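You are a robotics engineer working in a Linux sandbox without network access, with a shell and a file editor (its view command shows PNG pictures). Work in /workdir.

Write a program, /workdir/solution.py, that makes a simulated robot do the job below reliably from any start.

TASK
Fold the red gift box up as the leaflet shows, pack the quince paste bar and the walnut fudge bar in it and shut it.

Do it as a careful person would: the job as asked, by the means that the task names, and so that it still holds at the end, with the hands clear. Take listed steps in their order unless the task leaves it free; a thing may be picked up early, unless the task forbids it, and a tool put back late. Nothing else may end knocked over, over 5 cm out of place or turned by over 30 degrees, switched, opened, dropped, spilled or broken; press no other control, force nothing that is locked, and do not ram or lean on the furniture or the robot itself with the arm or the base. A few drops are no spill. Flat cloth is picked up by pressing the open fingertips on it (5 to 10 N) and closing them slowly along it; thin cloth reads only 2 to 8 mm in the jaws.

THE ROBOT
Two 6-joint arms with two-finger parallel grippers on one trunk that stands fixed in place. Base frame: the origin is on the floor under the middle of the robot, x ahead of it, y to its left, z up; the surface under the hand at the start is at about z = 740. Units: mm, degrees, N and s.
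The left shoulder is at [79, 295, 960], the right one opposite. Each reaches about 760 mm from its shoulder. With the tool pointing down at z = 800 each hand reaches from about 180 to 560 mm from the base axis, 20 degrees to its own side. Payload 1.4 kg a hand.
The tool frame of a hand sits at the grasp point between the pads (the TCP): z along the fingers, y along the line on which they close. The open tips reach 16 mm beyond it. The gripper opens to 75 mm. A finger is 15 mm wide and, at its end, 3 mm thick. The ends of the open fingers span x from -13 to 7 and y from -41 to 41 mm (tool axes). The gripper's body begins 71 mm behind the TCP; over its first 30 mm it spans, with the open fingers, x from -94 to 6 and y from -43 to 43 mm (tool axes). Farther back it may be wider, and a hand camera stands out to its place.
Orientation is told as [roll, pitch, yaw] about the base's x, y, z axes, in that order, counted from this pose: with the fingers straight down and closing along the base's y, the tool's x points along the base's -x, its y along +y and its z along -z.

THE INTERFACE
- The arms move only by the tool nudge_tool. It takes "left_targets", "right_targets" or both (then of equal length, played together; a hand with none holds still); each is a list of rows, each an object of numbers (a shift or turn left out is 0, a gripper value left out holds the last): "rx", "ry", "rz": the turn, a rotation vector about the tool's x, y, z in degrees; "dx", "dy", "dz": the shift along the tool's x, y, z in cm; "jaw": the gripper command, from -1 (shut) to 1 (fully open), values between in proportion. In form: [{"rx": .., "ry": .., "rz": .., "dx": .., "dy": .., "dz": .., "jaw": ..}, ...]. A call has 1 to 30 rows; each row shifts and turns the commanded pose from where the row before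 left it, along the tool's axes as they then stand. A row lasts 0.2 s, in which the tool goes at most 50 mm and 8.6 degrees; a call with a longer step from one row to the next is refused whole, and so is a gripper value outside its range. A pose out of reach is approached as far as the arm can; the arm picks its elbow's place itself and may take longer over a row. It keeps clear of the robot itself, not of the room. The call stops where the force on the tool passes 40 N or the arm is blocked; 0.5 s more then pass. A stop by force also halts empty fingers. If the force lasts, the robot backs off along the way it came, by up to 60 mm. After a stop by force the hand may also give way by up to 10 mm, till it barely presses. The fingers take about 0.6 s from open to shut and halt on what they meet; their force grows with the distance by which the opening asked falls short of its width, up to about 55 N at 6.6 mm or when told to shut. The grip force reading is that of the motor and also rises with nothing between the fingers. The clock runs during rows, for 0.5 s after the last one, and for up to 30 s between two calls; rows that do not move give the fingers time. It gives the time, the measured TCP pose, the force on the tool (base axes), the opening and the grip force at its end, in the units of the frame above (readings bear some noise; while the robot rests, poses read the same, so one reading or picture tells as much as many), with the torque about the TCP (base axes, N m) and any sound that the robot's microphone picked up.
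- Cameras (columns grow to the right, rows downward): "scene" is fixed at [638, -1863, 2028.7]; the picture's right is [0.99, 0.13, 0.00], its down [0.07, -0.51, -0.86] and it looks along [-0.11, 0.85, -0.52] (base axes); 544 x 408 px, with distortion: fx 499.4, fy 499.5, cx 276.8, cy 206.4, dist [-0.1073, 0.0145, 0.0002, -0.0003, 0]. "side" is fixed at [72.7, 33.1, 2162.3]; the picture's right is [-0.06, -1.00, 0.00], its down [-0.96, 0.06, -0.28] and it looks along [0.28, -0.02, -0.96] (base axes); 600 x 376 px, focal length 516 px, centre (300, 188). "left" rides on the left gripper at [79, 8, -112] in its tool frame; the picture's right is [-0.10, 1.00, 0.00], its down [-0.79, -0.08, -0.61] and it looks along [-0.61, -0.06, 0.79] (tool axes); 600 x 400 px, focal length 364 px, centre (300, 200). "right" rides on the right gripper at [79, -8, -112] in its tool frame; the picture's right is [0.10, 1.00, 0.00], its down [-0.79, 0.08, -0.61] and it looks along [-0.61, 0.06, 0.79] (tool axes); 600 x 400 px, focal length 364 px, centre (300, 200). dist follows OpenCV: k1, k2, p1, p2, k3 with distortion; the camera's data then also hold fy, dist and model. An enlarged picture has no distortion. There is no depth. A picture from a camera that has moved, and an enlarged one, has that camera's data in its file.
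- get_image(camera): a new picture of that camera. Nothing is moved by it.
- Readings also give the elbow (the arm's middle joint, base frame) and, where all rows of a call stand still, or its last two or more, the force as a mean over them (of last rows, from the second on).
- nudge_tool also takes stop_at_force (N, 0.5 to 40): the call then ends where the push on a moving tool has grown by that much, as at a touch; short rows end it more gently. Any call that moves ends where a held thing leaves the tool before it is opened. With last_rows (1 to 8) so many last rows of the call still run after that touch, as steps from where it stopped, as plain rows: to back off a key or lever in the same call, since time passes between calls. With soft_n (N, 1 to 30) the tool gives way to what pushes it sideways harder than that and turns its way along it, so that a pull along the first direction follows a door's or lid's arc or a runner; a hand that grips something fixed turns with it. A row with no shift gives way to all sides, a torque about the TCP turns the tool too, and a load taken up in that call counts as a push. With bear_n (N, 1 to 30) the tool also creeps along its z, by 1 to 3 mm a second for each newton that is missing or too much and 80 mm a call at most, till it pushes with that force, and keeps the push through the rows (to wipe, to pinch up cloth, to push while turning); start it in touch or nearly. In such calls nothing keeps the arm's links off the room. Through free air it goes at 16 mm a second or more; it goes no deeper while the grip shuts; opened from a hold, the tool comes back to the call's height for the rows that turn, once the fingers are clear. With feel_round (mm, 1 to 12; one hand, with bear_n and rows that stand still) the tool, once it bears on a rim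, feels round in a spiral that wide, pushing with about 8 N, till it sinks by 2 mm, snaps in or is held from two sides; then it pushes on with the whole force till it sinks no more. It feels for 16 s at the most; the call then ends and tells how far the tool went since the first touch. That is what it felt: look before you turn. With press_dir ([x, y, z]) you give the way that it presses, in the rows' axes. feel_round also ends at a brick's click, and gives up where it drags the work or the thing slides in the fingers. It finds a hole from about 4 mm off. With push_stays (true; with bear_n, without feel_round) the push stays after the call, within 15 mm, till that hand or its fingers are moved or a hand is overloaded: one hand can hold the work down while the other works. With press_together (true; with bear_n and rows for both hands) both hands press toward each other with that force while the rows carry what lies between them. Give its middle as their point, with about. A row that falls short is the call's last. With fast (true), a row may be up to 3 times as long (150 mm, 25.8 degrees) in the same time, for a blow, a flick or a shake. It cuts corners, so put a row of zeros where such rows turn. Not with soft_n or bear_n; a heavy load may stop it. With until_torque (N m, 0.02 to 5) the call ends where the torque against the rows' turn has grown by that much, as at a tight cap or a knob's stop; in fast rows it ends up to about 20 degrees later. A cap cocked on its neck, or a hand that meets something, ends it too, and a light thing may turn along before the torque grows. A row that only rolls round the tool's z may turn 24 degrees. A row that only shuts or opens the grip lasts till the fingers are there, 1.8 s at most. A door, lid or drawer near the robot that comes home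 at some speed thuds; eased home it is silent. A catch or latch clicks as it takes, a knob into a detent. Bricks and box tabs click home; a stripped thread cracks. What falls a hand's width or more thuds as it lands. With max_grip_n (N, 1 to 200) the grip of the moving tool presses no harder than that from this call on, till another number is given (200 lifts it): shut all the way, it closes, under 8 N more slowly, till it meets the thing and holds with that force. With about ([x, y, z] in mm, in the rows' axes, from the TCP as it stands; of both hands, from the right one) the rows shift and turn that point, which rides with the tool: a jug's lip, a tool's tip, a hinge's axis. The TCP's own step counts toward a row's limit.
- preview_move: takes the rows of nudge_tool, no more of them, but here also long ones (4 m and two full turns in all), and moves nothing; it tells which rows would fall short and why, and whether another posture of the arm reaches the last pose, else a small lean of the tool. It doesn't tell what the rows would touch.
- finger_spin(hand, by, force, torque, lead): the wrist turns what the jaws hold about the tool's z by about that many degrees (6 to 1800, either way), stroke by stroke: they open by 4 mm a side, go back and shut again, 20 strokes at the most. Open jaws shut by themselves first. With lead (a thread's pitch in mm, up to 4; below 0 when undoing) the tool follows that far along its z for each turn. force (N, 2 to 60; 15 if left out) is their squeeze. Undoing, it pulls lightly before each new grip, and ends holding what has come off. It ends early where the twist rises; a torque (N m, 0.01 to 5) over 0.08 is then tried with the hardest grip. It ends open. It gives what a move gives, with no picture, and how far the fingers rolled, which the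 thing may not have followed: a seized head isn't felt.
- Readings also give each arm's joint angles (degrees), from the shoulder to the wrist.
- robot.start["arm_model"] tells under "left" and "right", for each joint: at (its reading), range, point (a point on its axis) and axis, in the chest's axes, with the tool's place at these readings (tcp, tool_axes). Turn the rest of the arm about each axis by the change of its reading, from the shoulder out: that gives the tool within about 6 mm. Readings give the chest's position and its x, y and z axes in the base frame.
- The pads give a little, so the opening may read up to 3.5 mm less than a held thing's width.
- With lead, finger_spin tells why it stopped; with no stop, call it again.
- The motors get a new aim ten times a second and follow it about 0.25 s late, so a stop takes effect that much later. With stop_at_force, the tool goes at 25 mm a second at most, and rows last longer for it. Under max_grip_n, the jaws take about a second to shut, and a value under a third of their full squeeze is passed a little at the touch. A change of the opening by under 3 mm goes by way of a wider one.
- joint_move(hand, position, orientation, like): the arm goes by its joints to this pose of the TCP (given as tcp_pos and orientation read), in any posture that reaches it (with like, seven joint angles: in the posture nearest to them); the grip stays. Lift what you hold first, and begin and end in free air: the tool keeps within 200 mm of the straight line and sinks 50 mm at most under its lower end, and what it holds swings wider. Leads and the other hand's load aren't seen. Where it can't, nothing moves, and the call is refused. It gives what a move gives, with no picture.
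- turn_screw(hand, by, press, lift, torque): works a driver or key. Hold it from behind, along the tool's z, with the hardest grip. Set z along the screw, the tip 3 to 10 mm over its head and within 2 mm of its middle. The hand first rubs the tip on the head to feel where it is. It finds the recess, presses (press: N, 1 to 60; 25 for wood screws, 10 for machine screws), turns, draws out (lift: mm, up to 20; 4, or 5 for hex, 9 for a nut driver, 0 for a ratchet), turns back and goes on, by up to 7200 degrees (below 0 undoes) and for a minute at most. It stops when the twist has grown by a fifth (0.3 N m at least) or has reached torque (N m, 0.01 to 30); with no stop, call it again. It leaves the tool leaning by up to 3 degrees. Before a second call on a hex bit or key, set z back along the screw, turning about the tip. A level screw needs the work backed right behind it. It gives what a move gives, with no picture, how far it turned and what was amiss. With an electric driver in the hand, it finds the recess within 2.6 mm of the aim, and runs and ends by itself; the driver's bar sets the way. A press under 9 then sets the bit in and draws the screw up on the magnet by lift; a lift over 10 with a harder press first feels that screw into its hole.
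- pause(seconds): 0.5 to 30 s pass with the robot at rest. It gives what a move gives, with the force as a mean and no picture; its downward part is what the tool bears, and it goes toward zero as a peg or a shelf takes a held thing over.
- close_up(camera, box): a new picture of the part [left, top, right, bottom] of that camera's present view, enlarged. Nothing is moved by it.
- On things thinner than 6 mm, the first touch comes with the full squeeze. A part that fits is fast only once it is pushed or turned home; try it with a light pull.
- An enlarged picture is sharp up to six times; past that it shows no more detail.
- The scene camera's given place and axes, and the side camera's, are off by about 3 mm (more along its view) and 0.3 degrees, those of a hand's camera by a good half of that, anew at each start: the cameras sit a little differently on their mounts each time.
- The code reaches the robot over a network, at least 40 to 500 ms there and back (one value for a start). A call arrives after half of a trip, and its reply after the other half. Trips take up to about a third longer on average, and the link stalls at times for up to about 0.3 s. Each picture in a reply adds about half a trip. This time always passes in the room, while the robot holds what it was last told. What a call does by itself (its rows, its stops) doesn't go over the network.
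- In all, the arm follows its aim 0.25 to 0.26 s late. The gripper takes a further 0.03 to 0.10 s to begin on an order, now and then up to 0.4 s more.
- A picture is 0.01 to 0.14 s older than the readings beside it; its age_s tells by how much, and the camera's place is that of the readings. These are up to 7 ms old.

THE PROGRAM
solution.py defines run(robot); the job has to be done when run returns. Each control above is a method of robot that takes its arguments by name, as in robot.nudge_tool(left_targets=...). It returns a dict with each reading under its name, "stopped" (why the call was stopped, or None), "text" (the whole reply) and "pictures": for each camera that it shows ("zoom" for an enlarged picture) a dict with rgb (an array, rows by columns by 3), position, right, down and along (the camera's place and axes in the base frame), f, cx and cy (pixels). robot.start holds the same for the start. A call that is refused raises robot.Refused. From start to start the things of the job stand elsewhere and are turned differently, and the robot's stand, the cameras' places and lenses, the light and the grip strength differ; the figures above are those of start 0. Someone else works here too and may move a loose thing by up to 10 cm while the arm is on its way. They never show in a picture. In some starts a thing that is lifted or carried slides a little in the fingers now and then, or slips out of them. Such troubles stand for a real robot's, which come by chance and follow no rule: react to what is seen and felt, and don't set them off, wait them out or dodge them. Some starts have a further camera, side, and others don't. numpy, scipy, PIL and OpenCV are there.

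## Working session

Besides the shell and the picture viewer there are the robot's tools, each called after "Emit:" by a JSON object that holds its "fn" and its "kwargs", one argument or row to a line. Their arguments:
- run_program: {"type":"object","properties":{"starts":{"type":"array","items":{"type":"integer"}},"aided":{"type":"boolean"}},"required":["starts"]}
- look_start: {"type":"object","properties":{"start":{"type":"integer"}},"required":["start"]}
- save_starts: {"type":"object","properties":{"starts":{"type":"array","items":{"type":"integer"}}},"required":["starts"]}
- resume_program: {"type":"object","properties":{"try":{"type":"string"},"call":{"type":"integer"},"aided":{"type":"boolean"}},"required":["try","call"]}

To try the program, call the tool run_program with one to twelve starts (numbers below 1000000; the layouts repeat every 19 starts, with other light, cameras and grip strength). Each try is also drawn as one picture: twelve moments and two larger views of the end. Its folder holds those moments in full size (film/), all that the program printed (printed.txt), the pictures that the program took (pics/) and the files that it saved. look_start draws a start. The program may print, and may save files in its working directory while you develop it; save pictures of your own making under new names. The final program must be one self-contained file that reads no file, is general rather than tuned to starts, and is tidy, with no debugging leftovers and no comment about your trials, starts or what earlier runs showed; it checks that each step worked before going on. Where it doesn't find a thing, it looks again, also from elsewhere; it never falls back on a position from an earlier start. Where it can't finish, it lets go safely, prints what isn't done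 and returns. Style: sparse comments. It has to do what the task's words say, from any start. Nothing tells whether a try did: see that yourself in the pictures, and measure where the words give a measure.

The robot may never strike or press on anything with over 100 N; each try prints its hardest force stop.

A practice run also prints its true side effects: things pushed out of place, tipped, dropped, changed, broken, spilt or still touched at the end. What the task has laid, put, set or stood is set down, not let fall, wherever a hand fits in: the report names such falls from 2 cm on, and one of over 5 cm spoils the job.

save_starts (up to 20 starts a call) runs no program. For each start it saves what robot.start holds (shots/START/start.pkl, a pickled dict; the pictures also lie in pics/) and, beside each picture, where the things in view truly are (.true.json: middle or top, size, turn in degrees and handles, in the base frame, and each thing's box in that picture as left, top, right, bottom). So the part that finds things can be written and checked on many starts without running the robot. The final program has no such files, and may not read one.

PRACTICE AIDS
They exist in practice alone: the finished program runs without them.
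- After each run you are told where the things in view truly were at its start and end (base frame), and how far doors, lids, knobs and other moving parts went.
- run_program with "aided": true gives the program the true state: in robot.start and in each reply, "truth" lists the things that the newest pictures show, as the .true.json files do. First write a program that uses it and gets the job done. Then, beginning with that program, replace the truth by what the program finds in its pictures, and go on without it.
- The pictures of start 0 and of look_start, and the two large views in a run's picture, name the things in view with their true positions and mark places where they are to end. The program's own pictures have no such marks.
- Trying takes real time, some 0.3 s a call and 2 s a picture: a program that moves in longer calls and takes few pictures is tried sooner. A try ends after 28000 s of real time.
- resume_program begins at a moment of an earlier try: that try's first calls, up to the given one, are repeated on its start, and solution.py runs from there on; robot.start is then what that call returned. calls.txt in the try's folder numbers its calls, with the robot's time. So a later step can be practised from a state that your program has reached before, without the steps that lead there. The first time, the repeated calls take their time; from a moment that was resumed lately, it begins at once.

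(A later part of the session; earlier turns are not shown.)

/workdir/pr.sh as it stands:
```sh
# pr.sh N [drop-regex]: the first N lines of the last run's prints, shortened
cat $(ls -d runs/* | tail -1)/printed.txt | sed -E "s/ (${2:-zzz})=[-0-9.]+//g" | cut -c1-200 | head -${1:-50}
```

Emit:
{"fn": "resume_program", "kwargs": {
  "try": "066_start17",
  "call": 240,
  "aided": true
}}

```text
start 17: the program ran to its end; ended at 620 s after 18 calls; force stops 0; side effects: none; picture: runs/069_start17/film.png
truly, at the start (base frame, mm): red gift box middle [458.0, -45.0, 741.0], turned -49.0 degrees; quince paste bar middle [435.0, 341.0, 749.0], turned -130.0 degrees; red gift box inside top [461.0, -43.0, 743.0], turned -49.0 degrees; walnut fudge bar middle [392.0, -300.0, 749.0], turned -36.0 degrees; red gift box left inner wall middle [333.0, 101.0, 741.0], turned to 0.0 degrees (shut 90.0, open 0.0); red gift box left wall top middle [356.0, 74.0, 741.0], turned to 0.0 degrees (shut 90.0, open 0.0); red gift box left front ear middle [322.0, -18.0, 741.0], turned to -0.0 degrees (shut 90.0, open 0.0); red gift box left outer wall middle [379.0, 47.0, 741.0], turned to -0.0 degrees (shut 90.0, open 0.0); red gift box left back ear middle [452.0, 93.0, 741.0], turned to 0.0 degrees (shut 90.0, open 0.0); red gift box front wall middle [392.0, -101.0, 741.0], turned to 0.0 degrees (shut 90.0, open 0.0); red gift box left lid wing middle [522.0, 143.0, 741.0], turned to 0.0 degrees (shut 90.0, open 0.0); red gift box back wall middle [524.0, 11.0, 741.0], turned to -0.0 degrees (shut 90.0, open 0.0); red gift box right front ear middle [464.0, -183.0, 741.0], turned to -0.0 degrees (shut 90.0, open 0.0); red gift box lid middle [588.0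, 66.0, 741.0], turned to -0.0 degrees (shut 90.0, open 0.0); red gift box right outer wall middle [536.0, -137.0, 741.0], turned to -0.0 degrees (shut 90.0, open 0.0)
truly, at the end (base frame, mm): red gift box middle [425.0, -4.0, 741.0], turned -91.0 degrees; quince paste bar middle [427.0, 0.0, 771.0], turned 91.0 degrees; red gift box inside top [429.0, -4.0, 743.0], turned -91.0 degrees; walnut fudge bar middle [425.0, 3.0, 752.0], turned 88.0 degrees; red gift box right wall top middle [424.0, -89.0, 807.0], turned to 82.3 degrees (shut 90.0, open 0.0); red gift box left wall top middle [427.0, 82.0, 807.0], turned to 79.0 degrees (shut 90.0, open 0.0); red gift box left front ear middle [393.0, 82.0, 775.0], turned to 89.5 degrees (shut 90.0, open 0.0); red gift box right front ear middle [390.0, -88.0, 775.0], turned to 89.8 degrees (shut 90.0, open 0.0); red gift box left lid wing middle [424.0, 74.0, 790.0], turned to 89.1 degrees (shut 90.0, open 0.0); red gift box right lid wing middle [422.0, -81.0, 790.0], turned to 89.6 degrees (shut 90.0, open 0.0); red gift box left outer wall middle [427.0, 85.0, 774.0], turned to 89.7 degrees (shut 90.0, open 0.0); red gift box right outer wall middle [424.0, -92.0, 774.0], turned to 89.6 degrees (shut 90.0, open 0.0); red gift box left inner wall middle [427.0, 78.0, 776.0], turned to 100.3 degrees (shut 90.0, open 0.0); red gift box right inner wall middle [424.0, -85.0, 775.0], turned to 97.0 degrees (shut 90.0, open 0.0); red gift box right back ear middle [453.0, -89.0, 772.0], turned to 89.5 degrees (shut 90.0, open 0.0); red gift box lid middle [426.0, -4.0, 813.0], turned to 81.4 degrees (shut 90.0, open 0.0)
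truly, parts that move: red gift box left inner wall turns from 90 (shut) to 0 (open) degrees: 0 at the start, 0 to 100.3 on the way, 100.3 at the end; red gift box left wall top turns from 90 (shut) to 0 (open) degrees: 0 at the start, 0 to 79.1 on the way, 79 at the end; red gift box left front ear turns from 90 (shut) to 0 (open) degrees: -0 at the start, -0 to 89.5 on the way, 89.5 at the end; red gift box left outer wall turns from 90 (shut) to 0 (open) degrees: -0 at the start, -0 to 89.7 on the way, 89.7 at the end; red gift box left back ear turns from 90 (shut) to 0 (open) degrees: 0 at the start, 0 to 89.5 on the way, 89.5 at the end; red gift box front wall turns from 90 (shut) to 0 (open) degrees: 0 at the start, 0 to 84.7 on the way, 82.9 at the end; red gift box left lid wing turns from 90 (shut) to 0 (open) degrees: 0 at the start, 0 to 89.1 on the way, 89.1 at the end; red gift box back wall turns from 90 (shut) to 0 (open) degrees: -0 at the start, -0 to 91.2 on the way, 91.1 at the end
bearR=89 box 433,-5,741 -93 0
astride 9 118 l 246 tip (-7 52 143) err (-1 -2 6) rot (0 1 0) F (1 4 3) w37.0 g0 | innerL=100 topL=79 fearL=89 outerL=90 bearL=89 front=85 wingL=89 back=84 lid=13 tuck=123 topR=82 wingR=90 box 433,-5,741 -93 0
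astride 12 128 l 247 tip (-7 50 141) err (-1 -8 2) rot (-1 1 -1) F (1 6 4) w30.4 g1 | innerL=100 topL=79 fearL=89 outerL=90 bearL=90 front=85 wingL=89 back=86 lid=10 tuck=134 topR=82 wingR=90 box 433,-5,741 -93 0
astride 28 128 l 248 tip (-6 27 136) err (-2 -8 -1) rot (-2 1 -1) F (1 4 2) w30.5 g1 | innerL=100 topL=79 fearL=90 outerL=90 bearL=90 front=85 wingL=89 back=91 lid=20 tuck=135 topR=82 wingR=90 box 433,-5,741 -93 0
astride 45 128 l 249 tip (-6 10 126) err (-2 -8 -5) rot (-2 1 0) F (1 3 1) w30.8 g2 | innerL=100 topL=79 fearL=90 outerL=90 bearL=90 front=85 wingL=89 back=91 lid=35 tuck=134 topR=82 wingR=90 box 433,-5,741 -93 0
astride 58 128 l 250 tip (-7 -6 109) err (-2 -2 -3) rot (-1 1 0) F (-2 -1 6) w34.6 g2 | innerL=100 topL=79 fearL=90 outerL=90 bearL=90 front=85 wingL=89 back=91 lid=51 tuck=129 topR=82 wingR=90 box 433,-5,741 -92 0
astride 67 128 l 251 tip (-7 -12 98) err (-2 0 -2) rot (-1 1 0) F (0 -1 5) w35.4 g1 | innerL=100 topL=79 fearL=90 outerL=90 bearL=90 front=85 wingL=89 back=91 lid=61 tuck=126 topR=82 wingR=90 box 433,-5,741 -92 0
close 70 l 252 tip (-6 -8 93) err (-2 0 0) rot (0 1 0) F (0 -1 0) w74.8 g1 | innerL=100 topL=79 fearL=90 outerL=90 front=83 wingL=89 back=91 fearR=90 lid=65 tuck=100 topR=82 wingR=90 box 425,-4,741 -91 0
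close 80 l 253 tip (-7 -14 72) err (-1 3 8) rot (1 0 0) F (0 -1 2) w74.8 g0 | innerL=100 topL=79 fearL=90 outerL=90 front=83 wingL=89 back=91 fearR=90 lid=84 tuck=94 topR=82 wingR=90 box 425,-4,741 -91 0
close 91 l 254 tip (-8 -15 62) err (0 2 4) rot (1 0 -1) F (-3 -5 9) w74.7 g0 | innerL=100 topL=79 fearL=90 outerL=90 front=83 wingL=89 back=91 fearR=90 lid=91 tuck=88 topR=82 wingR=90 box 425,-4,741 -91 0
held l 255 tip (-8 -15 61) err (-1 2 4) rot (1 0 -1) F (-3 -5 10) w74.4 g0 | innerL=100 topL=79 fearL=90 outerL=90 front=83 wingL=89 back=91 fearR=90 lid=91 tuck=88 topR=82 wingR=90 box 425,-4,741 -91 0
off l 256 tip (-9 -16 136) err (0 3 0) rot (1 0 0) F (1 0 -2) w74.8 g0 | innerL=100 topL=79 fearL=90 outerL=90 front=83 wingL=89 back=91 fearR=90 lid=81 tuck=95 topR=82 wingR=90 box 425,-4,741 -91 0
   look innerL=100 topL=79 fearL=90 outerL=90 wingL=89 fearR=90 lid=81 outerR=90 topR=82 innerR=97 wingR=90 bearR=90 box 425,-4,741 -91 0
MARK shut 258
real time 64.3 calls 258
```

```bash
cd /workdir; sh pr.sh 70 'innerL|topL|fearL|outerL|fearR|bearR|bearL|outerR|innerR|topR'
```

```text
above l 242 tip (-10 103 230) err (1 -3 0) rot (0 0 -1) F (-4 -8 -4) w57.2 g0 | wingL=89 back=84 lid=-1.3 tuck=57 wingR=90 box 433,-5,741 -93 0
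astride -6 59 l 243 tip (-9 104 194) err (1 -4 7) rot (0 0 0) F (2 8 2) w57.2 g0 | wingL=89 back=84 lid=1.2 tuck=67 wingR=90 box 433,-5,741 -93 0
astride -2 85 l 244 tip (-7 93 183) err (-1 -2 -2) rot (0 1 0) F (-1 -1 3) w58.8 g0 | wingL=89 back=84 lid=9 tuck=70 wingR=90 box 433,-5,741 -93 0
astride 4 105 l 245 tip (-7 72 165) err (-1 -1 -4) rot (0 1 -1) F (-1 0 6) w50.5 g0 | wingL=89 back=84 lid=15 tuck=91 wingR=90 box 433,-5,741 -93 0
astride 9 118 l 246 tip (-7 52 143) err (-1 -2 6) rot (0 1 0) F (1 4 3) w37.0 g0 | front=85 wingL=89 back=84 lid=13 tuck=123 wingR=90 box 433,-5,741 -93 0
astride 12 128 l 247 tip (-7 50 141) err (-1 -8 2) rot (-1 1 -1) F (1 6 4) w30.4 g1 | front=85 wingL=89 back=86 lid=10 tuck=134 wingR=90 box 433,-5,741 -93 0
astride 28 128 l 248 tip (-6 27 136) err (-2 -8 -1) rot (-2 1 -1) F (1 4 2) w30.5 g1 | front=85 wingL=89 back=91 lid=20 tuck=135 wingR=90 box 433,-5,741 -93 0
astride 45 128 l 249 tip (-6 10 126) err (-2 -8 -5) rot (-2 1 0) F (1 3 1) w30.8 g2 | front=85 wingL=89 back=91 lid=35 tuck=134 wingR=90 box 433,-5,741 -93 0
astride 58 128 l 250 tip (-7 -6 109) err (-2 -2 -3) rot (-1 1 0) F (-2 -1 6) w34.6 g2 | front=85 wingL=89 back=91 lid=51 tuck=129 wingR=90 box 433,-5,741 -92 0
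astride 67 128 l 251 tip (-7 -12 98) err (-2 0 -2) rot (-1 1 0) F (0 -1 5) w35.4 g1 | front=85 wingL=89 back=91 lid=61 tuck=126 wingR=90 box 433,-5,741 -92 0
close 70 l 252 tip (-6 -8 93) err (-2 0 0) rot (0 1 0) F (0 -1 0) w74.8 g1 | front=83 wingL=89 back=91 lid=65 tuck=100 wingR=90 box 425,-4,741 -91 0
close 80 l 253 tip (-7 -14 72) err (-1 3 8) rot (1 0 0) F (0 -1 2) w74.8 g0 | front=83 wingL=89 back=91 lid=84 tuck=94 wingR=90 box 425,-4,741 -91 0
close 91 l 254 tip (-8 -15 62) err (0 2 4) rot (1 0 -1) F (-3 -5 9) w74.7 g0 | front=83 wingL=89 back=91 lid=91 tuck=88 wingR=90 box 425,-4,741 -91 0
held l 255 tip (-8 -15 61) err (-1 2 4) rot (1 0 -1) F (-3 -5 10) w74.4 g0 | front=83 wingL=89 back=91 lid=91 tuck=88 wingR=90 box 425,-4,741 -91 0
off l 256 tip (-9 -16 136) err (0 3 0) rot (1 0 0) F (1 0 -2) w74.8 g0 | front=83 wingL=89 back=91 lid=81 tuck=95 wingR=90 box 425,-4,741 -91 0
   look wingL=89 lid=81 wingR=90 box 425,-4,741 -91 0
MARK shut 258
real time 64.3 calls 258
```

```bash
cd /workdir; ls; wc -l dev/*.py; cat mk.sh; cat pr.sh
```

```text
dev
look_truth.py
mk.sh
pics
pr.sh
runs
shots
solution.py
start0
   345 dev/arm.py
   222 dev/arm_old.py
   327 dev/arm_v2.py
    66 dev/boxm.py
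    51 dev/dry.py
    31 dev/e1.py
    19 dev/e10.py
    28 dev/e11.py
    19 dev/e12.py
    31 dev/e13.py
    20 dev/e14.py
    18 dev/e15.py
    19 dev/e15a.py
     2 dev/e16.py
     3 dev/e17.py
    25 dev/e18.py
     4 dev/e19.py
    56 dev/e2.py
     3 dev/e20.py
     3 dev/e21.py
     2 dev/e22.py
    15 dev/e23.py
     6 dev/e24.py
     6 dev/e25.py
     7 dev/e26.py
     4 dev/e27.py
     3 dev/e28.py
    25 dev/e3.py
    48 dev/e4.py
    22 dev/e5.py
    12 dev/e6.py
    28 dev/e7.py
    22 dev/e8.py
    34 dev/e9.py
    89 dev/exp.py
    65 dev/geo.py
   162 dev/job.py
   115 dev/job2.py
   138 dev/job3.py
   159 dev/job_old1.py
    80 dev/kin.py
    13 dev/lib.py
    13 dev/log.py
    46 dev/plan.py
    20 dev/rect.py
    21 dev/sheet.py
    13 dev/t1.py
    23 dev/t10.py
    19 dev/t11.py
    19 dev/t12.py
     5 dev/t13.py
    11 dev/t14.py
    11 dev/t15.py
    20 dev/t16.py
     9 dev/t17.py
    19 dev/t18.py
    22 dev/t19.py
    24 dev/t2.py
     9 dev/t20.py
    21 dev/t21.py
    13 dev/t22.py
    20 dev/t23.py
    20 dev/t23b.py
    25 dev/t23c.py
    20 dev/t24.py
    10 dev/t25.py
    14 dev/t26.py
     5 dev/t27.py
    17 dev/t28.py
    27 dev/t29.py
    12 dev/t3.py
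    14 dev/t30.py
    11 dev/t31.py
    55 dev/t4.py
    31 dev/t5.py
    21 dev/t6.py
     9 dev/t7.py
    13 dev/t8.py
    12 dev/t9.py
   149 dev/vis.py
  3170 total
# mk.sh eN START [RUN MARK]
python3 - "$@" <<'P'
import sys,glob,base64,zlib,pickle
a=sys.argv[1:]; st=''
if len(a)>2:
    f=glob.glob(f'runs/{int(a[2]):03d}_*/mark_{a[3]}.pkl')[0]; b=open(f,'rb').read(); st=base64.b64encode(zlib.compress(b)).decode(); print('resume',f.split('/')[1],'call',pickle.loads(b)['n'])
open('solution.py','w').write(f'STATE={st!r}\n'+''.join(open(f'dev/{n}.py').read() for n in ('log','kin','boxm','vis','arm','plan','job','job2','job3','exp',a[0])))
P
python3 dev/dry.py $2 2>&1 | uniq | tail -${TAIL:-30}
# pr.sh N [drop-regex]: the first N lines of the last run's prints, shortened
cat $(ls -d runs/* | tail -1)/printed.txt | sed -E "s/ (${2:-zzz})=[-0-9.]+//g" | cut -c1-200 | head -${1:-50}
```

View /workdir/runs/069_start17/film.png

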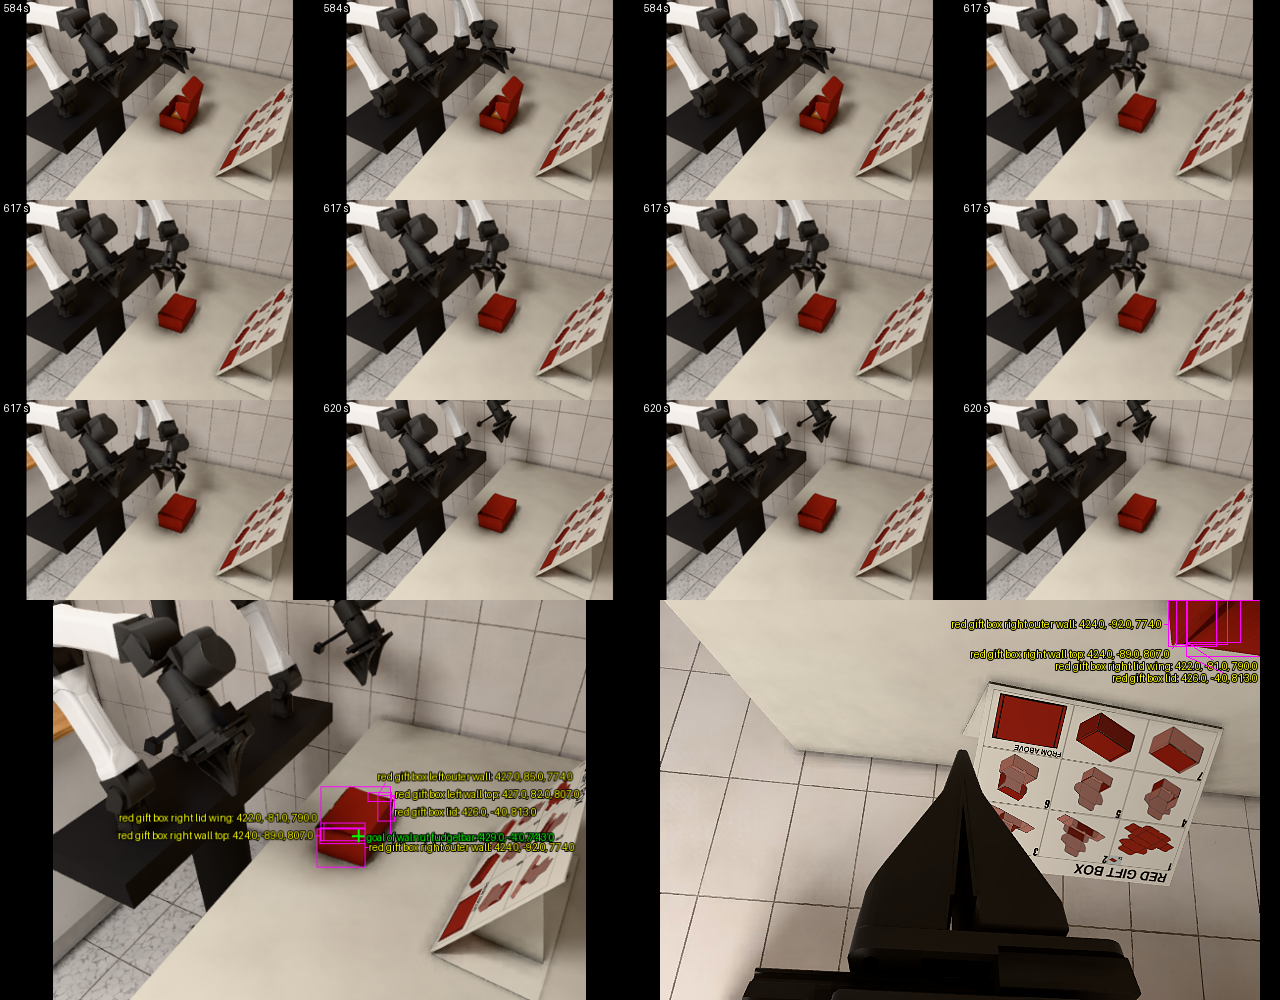

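```bash
cd /workdir; cat dev/log.py dev/kin.py dev/boxm.py dev/arm.py
```

```text
import pickle as _pk, time as _time
class Logged:
    """dev only: records every call and reply"""
    def __init__(s, robot):
        s._r=robot; s.start=robot.start; s.Refused=robot.Refused; s.log=[('start',{},robot.start)]; s.t0=_time.time(); s.n=0
    def __getattr__(s,name):
        f=getattr(s._r,name)
        def g(**k):
            s.n+=1
            r=f(**k); s.log.append((name,k,r)); return r
        return g
    def save(s):
        _pk.dump(s.log,open('log.pkl','wb')); print('real time',round(_time.time()-s.t0,1),'calls',s.n)
import re
from copy import copy

import numpy as np
import cv2
from scipy.ndimage import map_coordinates
from scipy.optimize import least_squares
from scipy.spatial.transform import Rotation

DOWN = np.diag([-1.0, 1.0, -1.0])
REAL = [0, 1, 3, 4, 5, 6]


def vec(*a):
    return np.array(a, float)


def unit(v):
    v = np.asarray(v, float)
    return v / np.linalg.norm(v)


def expm(w):
    return cv2.Rodrigues(np.asarray(w, float))[0]


def logm(R):
    return Rotation.from_matrix(R).as_rotvec()


def turn(axis, deg):
    return expm(unit(axis) * np.radians(deg))


def from_rpy(rpy):
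    return Rotation.from_euler('xyz', rpy, degrees=True).as_matrix() @ DOWN


def to_rpy(R):
    return Rotation.from_matrix(R @ DOWN).as_euler('xyz', degrees=True)


class Chain:
    """Kinematics of one arm in the base frame; joint angles in radians."""

    def __init__(self, model, chest):
        self.q0 = np.radians(np.array(model['at'])[REAL])
        self.lo, self.hi = np.radians(np.array(model['range'])[REAL]).T
        self.points = np.array(model['point'])[REAL] + chest
        self.axes = [unit(a) for a in np.array(model['axis'])[REAL]]
        self.tcp = np.array(model['tcp']) + chest
        self.tool = Rotation.from_matrix(np.array(model['tool_axes']).T).as_matrix()

    def fk(self, q):
        R, t = np.eye(3), np.zeros(3)
        axes, points = [], []
        for a, c, d in zip(self.axes, self.points, q - self.q0):
            axes.append(R @ a)
            points.append(R @ c + t)
            E = expm(a * d)
            R, t = R @ E, t + R @ (c - E @ c)
        p = R @ self.tcp + t
        axes, points = np.array(axes), np.array(points)
        J = np.hstack([np.cross(axes, p - points), axes]).T
        return p, R @ self.tool, J, points

    def ik(self, p, R, q, clip=True):
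        q = np.array(q, float)
        w = vec(1, 1, 1, 200, 200, 200)
        for _ in range(40):
            p1, R1, J, _ = self.fk(q)
            e = np.r_[p - p1, logm(R @ R1.T)] * w
            if np.linalg.norm(e) < 0.01:
                break
            J = J * w[:, None]
            dq = np.linalg.solve(J.T @ J + 25 * np.eye(6), J.T @ e)
            q += dq * min(1, 0.5 / np.abs(dq).max())
            if clip:
                q = np.clip(q, self.lo, self.hi)
        return q, np.linalg.norm(e)


# The blank, in its own frame: u to the right, v towards the lid, w up from the table.
TABLE = 740.0
CARD = 2.6


def mirrored(half):
    return half + [(-u, v) for u, v in half[::-1]]


def blank_panels():
    """name: (parent, point on the crease, direction of the crease, outline)"""
    ear = [(84.9, 57.2), (131.6, 57.4), (135.3, 61.2), (135.3, 101.5), (110.3, 115.5), (84.9, 117.3)]
    wing = [(76.6, 122.5), (87.6, 124), (99.3, 129.5), (111, 138.8), (122.6, 151.8), (133.6, 167.1),
            (133.6, 198.1), (76.6, 217.9)]
    panels = {
        'base': (None, (0, 0), (1, 0), mirrored([(88.3, -54.1), (88.3, 54.1)])),
        'front': ('base', (0, -54.1), (-1, 0), mirrored(
            [(4, -109), (9.3, -112.8), (11, -119.2), (86, -119.2), (86, -54.1)])),
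        'back': ('base', (0, 54.1), (1, 0), mirrored([(86, 54.1), (86, 120)])),
        'lid': ('back', (0, 118.8), (1, 0), mirrored([(77.8, 118.8), (77.8, 225.1)])),
        'tuck': ('lid', (0, 223.9), (1, 0), mirrored(
            [(72.8, 223.9), (72.8, 261), (71.1, 269.6), (66.2, 276.9), (58.9, 281.8), (50.3, 283.5)])),
    }
    for s, n in ((1, 'R'), (-1, 'L')):
        for name, parent, at, outline in (
                ('fear', 'front', 84.9, [(u, -v) for u, v in ear[::-1]]),
                ('bear', 'back', 84.9, ear),
                ('wing', 'lid', 76.6, wing),
                ('outer', 'base', 88.3, [(88.3, -54.3), (99, -55.5), (154.6, -55.5), (154.6, 55.5), (99, 55.5), (88.3, 54.3)]),
                ('top', 'outer' + n, 153.4, [(153.4, -51.5), (160, -51.5), (160, 51.5), (153.4, 51.5)]),
                ('inner', 'top' + n, 160.0, [(160, -51.5), (223.7, -48.3), (223.7, 48.3), (160, 51.5)])):
            panels[name + n] = (parent, (s * at, 0), (0, -s), [(s * u, v) for u, v in outline[::s]])
    return panels


PANELS = blank_panels()


def panel_poses(folds):
    """Turn and shift of each panel from the flat blank, for fold angles in degrees."""
    poses = {}
    for name, (parent, at, axis, _) in PANELS.items():
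        R, t = poses[parent] if parent else (np.eye(3), np.zeros(3))
        angle = folds.get(name, 0)
        if angle:
            c, E = vec(*at, CARD / 2), turn((*axis, 0), angle)
            R, t = R @ E, t + R @ (c - E @ c)
        poses[name] = R, t
    return poses


def edge_samples(outline, step=4.0):
    points, along = [], []
    for a, b in zip(outline, outline[1:] + outline[:1]):
        a, b = vec(*a, 0), vec(*b, 0)
        n = int(round(np.linalg.norm(b - a) / step))
        for i in range(n):
            points.append(a + (b - a) * (i + 0.5) / n)
            along.append(unit(b - a))
    return np.array(points), np.array(along)


EDGES = {name: edge_samples(p[3]) for name, p in PANELS.items()}
CORNERS = {name: np.array([(u, v, w) for u, v in p[3] for w in (0, CARD)]) for name, p in PANELS.items()}


PLAY = np.radians([0.2, 0.0, 0.0, 0.12, 0.18, 0.18])
LAG = vec(0.1, 0.1, 0.1, 0.6, 0.6, 0.6)
STIFF = vec(80, 80, 80, 40, 10, 10) * 1000
TIP = vec(0, 0, 16)
UP = vec(0, 0, 1)
MIDDLE = vec(400, 0, TABLE)
HAND = np.array([(x, y, -82, 12) for x in (-83, -44, -5) for y in (-32, 0, 32)]
                + [(-44.5, 0, z, 31) for z in (-105, -135, -170)]
                + [(79, 0, -112, 20), (40, 0, -118, 9), (5, 0, -124, 9)], float)


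class Failed(Exception):
    pass


class Step:
    """A pose of a hand, told by a working point on it (`tip`, tool axes), and the force to exert there."""

    def __init__(self, at, R, push=(0, 0, 0), jaw=None, tip=TIP, speed=None):
        self.at, self.R, self.push, self.jaw, self.tip, self.speed = at, R, vec(*push), jaw, vec(*tip), speed
        self.p = at - R @ self.tip

    def but(self, shift=(0, 0, 0), **changes):
        same = dict(at=self.at + shift, R=self.R, push=self.push, jaw=self.jaw, tip=self.tip, speed=self.speed)
        return Step(**{**same, **changes})


def hand(camera, pitch=0.0, roll=0.0):
    """Fingers down with the camera at that azimuth; the body then leans to the tool's y (roll) and x (pitch)."""
    return turn((0, 0, 1), camera - 180) @ DOWN @ turn((1, 0, 0), roll) @ turn((0, 1, 0), -pitch)


class Frame:
    """Axes that lie in the box's plane. They may be mirrored, so that one routine serves both sides."""

    def __init__(self, box, first=(1, 0), second=(0, 1), origin=(0, 0)):
        self.R, self.t = box.R @ np.c_[(*first, 0), (*second, 0), UP], box.at(*origin)
        self.flip = vec(1, round(np.linalg.det(self.R)), 1)

    def moved(self, origin, axis=(0, 0, 1), angle=0.0):
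        new = copy(self)
        new.R, new.t = self.R @ turn(axis, angle), self.at(*origin)
        return new

    def at(self, *xyz):
        return self.R @ vec(*xyz) + self.t

    def local(self, p):
        return (p - self.t) @ self.R

    def __call__(self, at, R, push=(0, 0, 0), jaw=None, tip=TIP, speed=None):
        return Step(self.at(*at), self.R @ R * self.flip, self.R @ vec(*push), jaw, self.flip * tip, speed)

    def under(self, x, radius, angle, R, inward=0.0, normal=0.0, **more):
        """A step on the outside of a panel that is raised by `angle` about the first axis."""
        c, s = np.cos(np.radians(angle)), np.sin(np.radians(angle))
        out, n = vec(0, -c, s), vec(0, s, c)
        return self(vec(x, 0, CARD / 2) + radius * out - CARD / 2 * n, R, normal * n - inward * out, **more)


class Arm:
    """One arm: its calibration, and the command that leads it through the joints' friction."""

    def __init__(self, name, start):
        self.name = name
        self.chain = Chain(start['arm_model'][name], vec(*start['chest position']))
        self.cal = np.zeros(18)
        self.band = np.radians([0.25, 1.15, 1.1, 1.2, 0.9, 0.8])
        self.jaw = 1.0
        self.read(start)
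        self.sent = p, R = self.chain.fk(self.q)[:2]
        self.rest_at(self.q)
        view = View(start['pictures'][name])
        self.mount = R.T @ (view.p - p), R.T @ view.R

    def rest_at(self, q):
        self.aim, self.want, self.side, self.trim = q, q, np.zeros(6), np.zeros(6)
        self.push, self.tip = np.zeros(3), TIP

    def read(self, reply):
        n = self.name
        q = np.radians(np.array(reply[n + '_joint angles'])[REAL])
        self.q = self.chain.ik(vec(*reply[n + '_tcp_pos']), from_rpy(reply[n + '_orientation']), q, False)[0]
        self.force = vec(*reply[n + '_wrist_force'])
        self.width = reply[n + '_width']

    def true(self, q, side=0.0, cal=None):
        cal = self.cal if cal is None else cal
        p, R = self.chain.fk(q + np.radians(cal[:6]) - PLAY * side)[:2]
        E = expm(np.radians(cal[9:12]))
        return E @ (p - MIDDLE) + MIDDLE + cal[6:9], E @ R

    def pose(self):
        return self.true(self.q, self.side)

    def point(self):
        p, R = self.pose()
        return p + R @ self.tip

    def step(self):
        """Where the arm is meant to be now."""
        p, R = self.true(self.aim)
        return Step(p + R @ self.tip, R, self.push, self.jaw, self.tip)

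    def jacobian(self):
        _, R, J, _ = self.chain.fk(self.aim)
        return np.vstack([J[:3] + np.cross(J[3:].T, R @ self.tip).T, J[3:]])

    def camera(self, q, side=0.0, cal=None):
        cal = self.cal if cal is None else cal
        p, R = self.true(q, side, cal)
        return p + R @ (self.mount[0] + cal[12:15]), R @ self.mount[1] @ expm(np.radians(cal[15:]))

    def aimed(self, eye, at, roll=0.0):
        """The tool pose that puts the camera at `eye`, looking at `at`."""
        z = unit(at - eye)
        x = unit(np.cross(vec(0, 0, 1), z))
        R = np.c_[x, np.cross(z, x), z] @ turn((0, 0, 1), roll) @ self.mount[1].T
        return eye - R @ self.mount[0], R

    def joints(self, p, R, near):
        E, off = expm(np.radians(self.cal[9:12])), np.radians(self.cal[:6])
        q = self.chain.ik(E.T @ (p - MIDDLE - self.cal[6:9]) + MIDDLE, E.T @ R, near + off, False)
        return q[0] - off, q[1]

    def solve(self, p, R):
        """Joints for a true pose, elbow up, whatever the present posture."""
        q = self.joints(p, R, np.radians([25, 30, 95, 45, 90, 0]))[0]
        q[5] = (q[5] + np.pi) % (2 * np.pi) - np.pi
        return self.joints(p, R, q)

    def distance(self, p):
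        return np.linalg.norm((p - self.chain.points[0])[:2])

    def easy(self, p):
        """The orientation with a straight wrist at p, leaning outward only as far as the reach demands."""
        x, y, _ = self.chain.points[0] - p
        return hand(np.degrees(np.arctan2(y, x)), np.clip((self.distance(p) - 450) * 0.27, 0, 35))

    def balls(self, q):
        """Spheres (x, y, z, radius) round the hand without its fingertips, its camera and the forearm."""
        p, R = self.true(q)
        points = self.chain.fk(q)[3]
        points = points + (p + R @ vec(-44.5, 0, -131) - points[5])
        out = [np.c_[p + HAND[:, :3] @ R.T, HAND[:, 3]], np.r_[points[4], 42], np.r_[points[3], 42]]
        out += [np.r_[points[3] + (points[2] - points[3]) * s, 40] for s in (0.2, 0.4, 0.6, 0.8, 1)]
        return np.vstack(out)

    def room(self, q):
        return np.degrees(np.minimum(q - self.chain.lo, self.chain.hi - q).min())

    def check(self, q, miss, goal):
        balls = self.balls(q)
        to_trunk = np.hypot(np.maximum(balls[:, 0] - 180, 0), np.maximum(np.abs(balls[:, 2] - 865) - 40, 0)) - balls[:, 3]
        if miss > 1 or self.room(q) < 0 or (balls[:, 2] - balls[:, 3]).min() < TABLE or to_trunk.min() < 0:
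            raise Failed('the %s hand cannot reach %s' % (self.name, goal.at.round()) + dbg(self, q, miss))

    def comfort(self, steps):
        """The least room, in degrees, that the joints keep to their limits at these steps."""
        return min(self.room(q) - 10 * miss for step in steps for q, miss in [self.solve(step.p, step.R)])

    def command(self, q):
        """The next command, which takes the joints to q and bends their springs for the wanted push."""
        lead, self.aim = LAG * (q - self.aim), q
        want = q + self.trim
        self.side, self.want = np.clip(self.side + (want - self.want) / np.radians(0.25), -1, 1), want
        bend = self.jacobian()[:3].T @ self.push / STIFF
        qc = np.clip(want + bend + (self.band + PLAY) * self.side + lead, self.chain.lo + 0.01, self.chain.hi - 0.01)
        return *self.chain.fk(qc)[:2], self.jaw

    def row(self, p, R, jaw):
        p0, R0 = self.sent
        d, w = R0.T @ (p - p0), logm(R0.T @ R)
        k = min(1, 48 / max(np.linalg.norm(d), 1e-9), 0.147 / max(np.linalg.norm(w), 1e-9))
        self.sent = p0 + R0 @ d * k, R0 @ expm(w * k)
        values = np.r_[d * k / 10, np.degrees(w * k), jaw]
        return dict(zip(('dx', 'dy', 'dz', 'rx', 'ry', 'rz', 'jaw'), map(float, values)))


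class Rig:
    def __init__(self, robot):
        self.robot = robot
        self.left, self.right = Arm('left', robot.start), Arm('right', robot.start)
        self.arms = self.left, self.right
        self.last = robot.start

    def take(self, reply):
        self.last = reply
        for arm in self.arms:
            arm.read(reply)
        return reply

    def jump(self, arm, p, R):
        q = arm.joints(p, R, arm.q)[0]
        p, R = arm.chain.fk(q)[:2]
        self.take(self.robot.joint_move(hand=arm.name, position=p.tolist(), orientation=to_rpy(R).tolist()))
        arm.sent = p, R
        arm.rest_at(q)

    def play(self, commands, **options):
        """Sends the commands. Card that gives way in the jaws stops a call, which is then taken up again."""
        self.heard = ''
        while count := min(30, len(next(iter(commands.values())))):
            rows = {arm.name + '_targets': [arm.row(*c) for c in track[:count]] for arm, track in commands.items()}
            reply = self.take(self.robot.nudge_tool(**rows, **options))
            self.heard += ' '.join(re.findall('heard:.*', reply['text']))
            why = reply['stopped'] or ''
            if 'left the tool' in why:
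                done = int(re.search(r'row (\d+)', why)[1])
                left = len(next(iter(commands.values()))) - done
                commands = {arm: (commands[arm][done - 1:] if arm in commands else [(*arm.sent, arm.jaw)] * (left + 1))
                            for arm in self.arms}
                commands = {arm: track[:1] + track for arm, track in commands.items()}
                for arm in self.arms:
                    arm.sent = arm.chain.fk(arm.q)[:2]
            elif why or 'out of reach' in reply['text']:
                self.stand(bool(why))
                raise Failed(why or re.search('.*out of reach.*', reply['text'])[0])
            else:
                commands = {arm: track[count:] for arm, track in commands.items()}

    def stand(self, stopped):
        for arm in self.arms:
            arm.sent = arm.chain.fk(arm.q)[:2]
            arm.rest_at(arm.q)

    def move(self, paths, speed=120.0, rest=1, trimmed=False, **options):
        """Leads each arm through its list of steps; the lists are played together."""
        now, tracks = {arm: (arm.step(), arm.aim) for arm in paths}, {arm: [] for arm in paths}
        for goals in zip(*paths.values()):
            n, legs = 1, []
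            for arm, goal in zip(paths, goals):
                here, pace = now[arm][0], goal.speed or speed
                start, twist = here.p + here.R @ goal.tip, logm(here.R.T @ goal.R)
                goal = goal.but(jaw=here.jaw) if goal.jaw is None else goal
                legs.append((arm, here, goal, start, twist))
                n = max(n, np.linalg.norm(goal.at - start) / (0.2 * pace), np.linalg.norm(goal.push - here.push) / 5,
                        np.degrees(np.linalg.norm(twist)) / min(6.5, 0.15 * pace), 1.5 * abs(goal.jaw - here.jaw))
            n = int(np.ceil(n - 0.05))
            for arm, here, goal, start, twist in legs:
                q = now[arm][1]
                for s in np.arange(1, n + 1) / n:
                    R = here.R @ expm(twist * s)
                    q, miss = arm.joints(start + (goal.at - start) * s - R @ goal.tip, R, q)
                    arm.check(q, miss, goal)
                    jaw = here.jaw + (goal.jaw - here.jaw) * (s - 1 / n)
                    tracks[arm].append((q, here.push + (goal.push - here.push) * s, jaw, goal.tip))
                now[arm] = goal, q
        rows = {arm: [] for arm in paths}
        for arm, track in tracks.items():
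            last, q = now[arm]
            for q, arm.push, arm.jaw, arm.tip in track + [(q, last.push, last.jaw, last.tip)] * rest:
                arm.trim = arm.trim * (1 if trimmed else 0.7)
                rows[arm].append(arm.command(q))
        self.play(rows, **options)

    def settle(self, arms, within=1.0, tries=2, loose=None, gain=0.9):
        """Trims the commands until the working points are where they are meant to be, except along `loose`."""
        for _ in range(tries):
            rows = {}
            for arm in arms:
                goal = arm.step()
                e, w = goal.at - arm.point(), logm(goal.R @ arm.pose()[1].T)
                if loose is not None:
                    e = e - loose * (e @ loose)
                if np.linalg.norm(e) > within or np.linalg.norm(w) > 0.025 * within:
                    arm.trim = arm.trim + gain * np.linalg.solve(arm.jacobian(), np.r_[e, w])
                    rows[arm] = [arm.command(arm.aim) for _ in range(2)]
            if not rows:
                break
            self.play(rows)

    def swing(self, goals, speed=250.0, rest=1):
        """Takes the arms through free air to these steps, straight in the joints' space."""
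        ends = {arm: arm.solve(goal.p, goal.R) for arm, goal in goals.items()}
        n = 1
        for arm, (q, miss) in ends.items():
            arm.check(q, miss, goals[arm])
            poses = [arm.true(arm.aim + (q - arm.aim) * s) for s in np.linspace(0, 1, 11)]
            for a, b in zip(poses, poses[1:]):
                n = max(n, 10 * np.linalg.norm(b[0] - a[0]) / (0.18 * speed), 10 * np.degrees(np.linalg.norm(logm(a[1].T @ b[1]))) / 7.5)
            arm.push, arm.trim, arm.tip = np.zeros(3), np.zeros(6), goals[arm].tip
            if goals[arm].jaw is not None:
                arm.jaw = goals[arm].jaw
        steps = np.linspace(0, 1, int(np.ceil(n)) + 1)[1:].tolist() + [1] * rest
        self.play({arm: [arm.command(q0 + (q - q0) * s) for q0 in [arm.aim] for s in steps] for arm, (q, _) in ends.items()})

    def look(self, arm):
        view = View(self.robot.get_image(camera=arm.name)['pictures'][arm.name])
        R = view.R @ arm.mount[1].T
        view.arm, view.side = arm, arm.side.copy()
        view.q = arm.chain.ik(view.p - R @ arm.mount[0], R, arm.q, False)[0]
        view.p, view.R = arm.camera(view.q, view.side)
        return view


CAL_SPREAD = vec(3, 3, 3, 4, 3, 3, 12, 12, 12, 1, 1, 1, 1.7, 1.7, 1.7, 0.2, 0.2, 0.2)


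def sight(view, box):
    """The camera's pose in the flat blank's frame, from the blank's outline; None if it isn't seen well."""
    box, shifts, close = fit_box([view], box, dict(x=40, y=40, yaw=10), (25, 5), (40, 30, 20, 12, 8, 5, 3, 3))
    if sum(close.values()) >= 110:
        return box.local(view.p + shifts[0, :3]), box.R.T @ expm(np.radians(shifts[0, 3:])) @ view.R


def calibrate(sights, box, spread=(30, 30, 3)):
    """Fits both arms' errors and the blank's place to the sights. Returns the blank and each sight's miss."""
    arms = list(dict.fromkeys(view.arm for view, _ in sights))

    def unpack(x):
        return (box.but(**{n: box[n] + d * s for n, d, s in zip(('x', 'y', 'yaw'), x, spread)}),
                dict(zip(arms, x[3:].reshape(-1, 18) * CAL_SPREAD)))

    def errors(x):
        model, cals = unpack(x)
        out = []
        for view, (p, R) in sights:
            p1, R1 = view.arm.camera(view.q, view.side, cals[view.arm])
            p2, R2 = model.at(*p), model.R @ R
            out.append(np.r_[p1 - p2 + (R1 - R2)[:, 2] * 160, np.degrees(logm(R1 @ R2.T)) * 4])
        return np.r_[np.ravel(out), 0.7 * x]

    fit = least_squares(errors, np.zeros(3 + 18 * len(arms)))
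    box, cals = unpack(fit.x)
    for arm in arms:
        arm.cal = cals[arm]
    return box, np.linalg.norm(fit.fun[:6 * len(sights)].reshape(-1, 6), axis=1)


SURVEY = [(65, 90, 35, 380), (15, 75, -70, 290), (50, 112, 70, 290), (55, 66, -60, 290), (15, 103, 0, 270), (52, 66, 45, 290)]


def survey_joints(arm, at, wrist, distance):
    """Joints with the given wrist angles that put `at` in the middle of the picture, the hand well off the table."""
    def miss(q):
        p, R = arm.camera(np.r_[q, np.radians(wrist)])
        return p + R[:, 2] * distance - at
    while True:
        q = np.r_[least_squares(miss, np.radians([25, 20, 100])).x, np.radians(wrist)]
        if arm.true(q)[0][2] > TABLE + 85 or distance > 500:
            return q
        distance += 10
```

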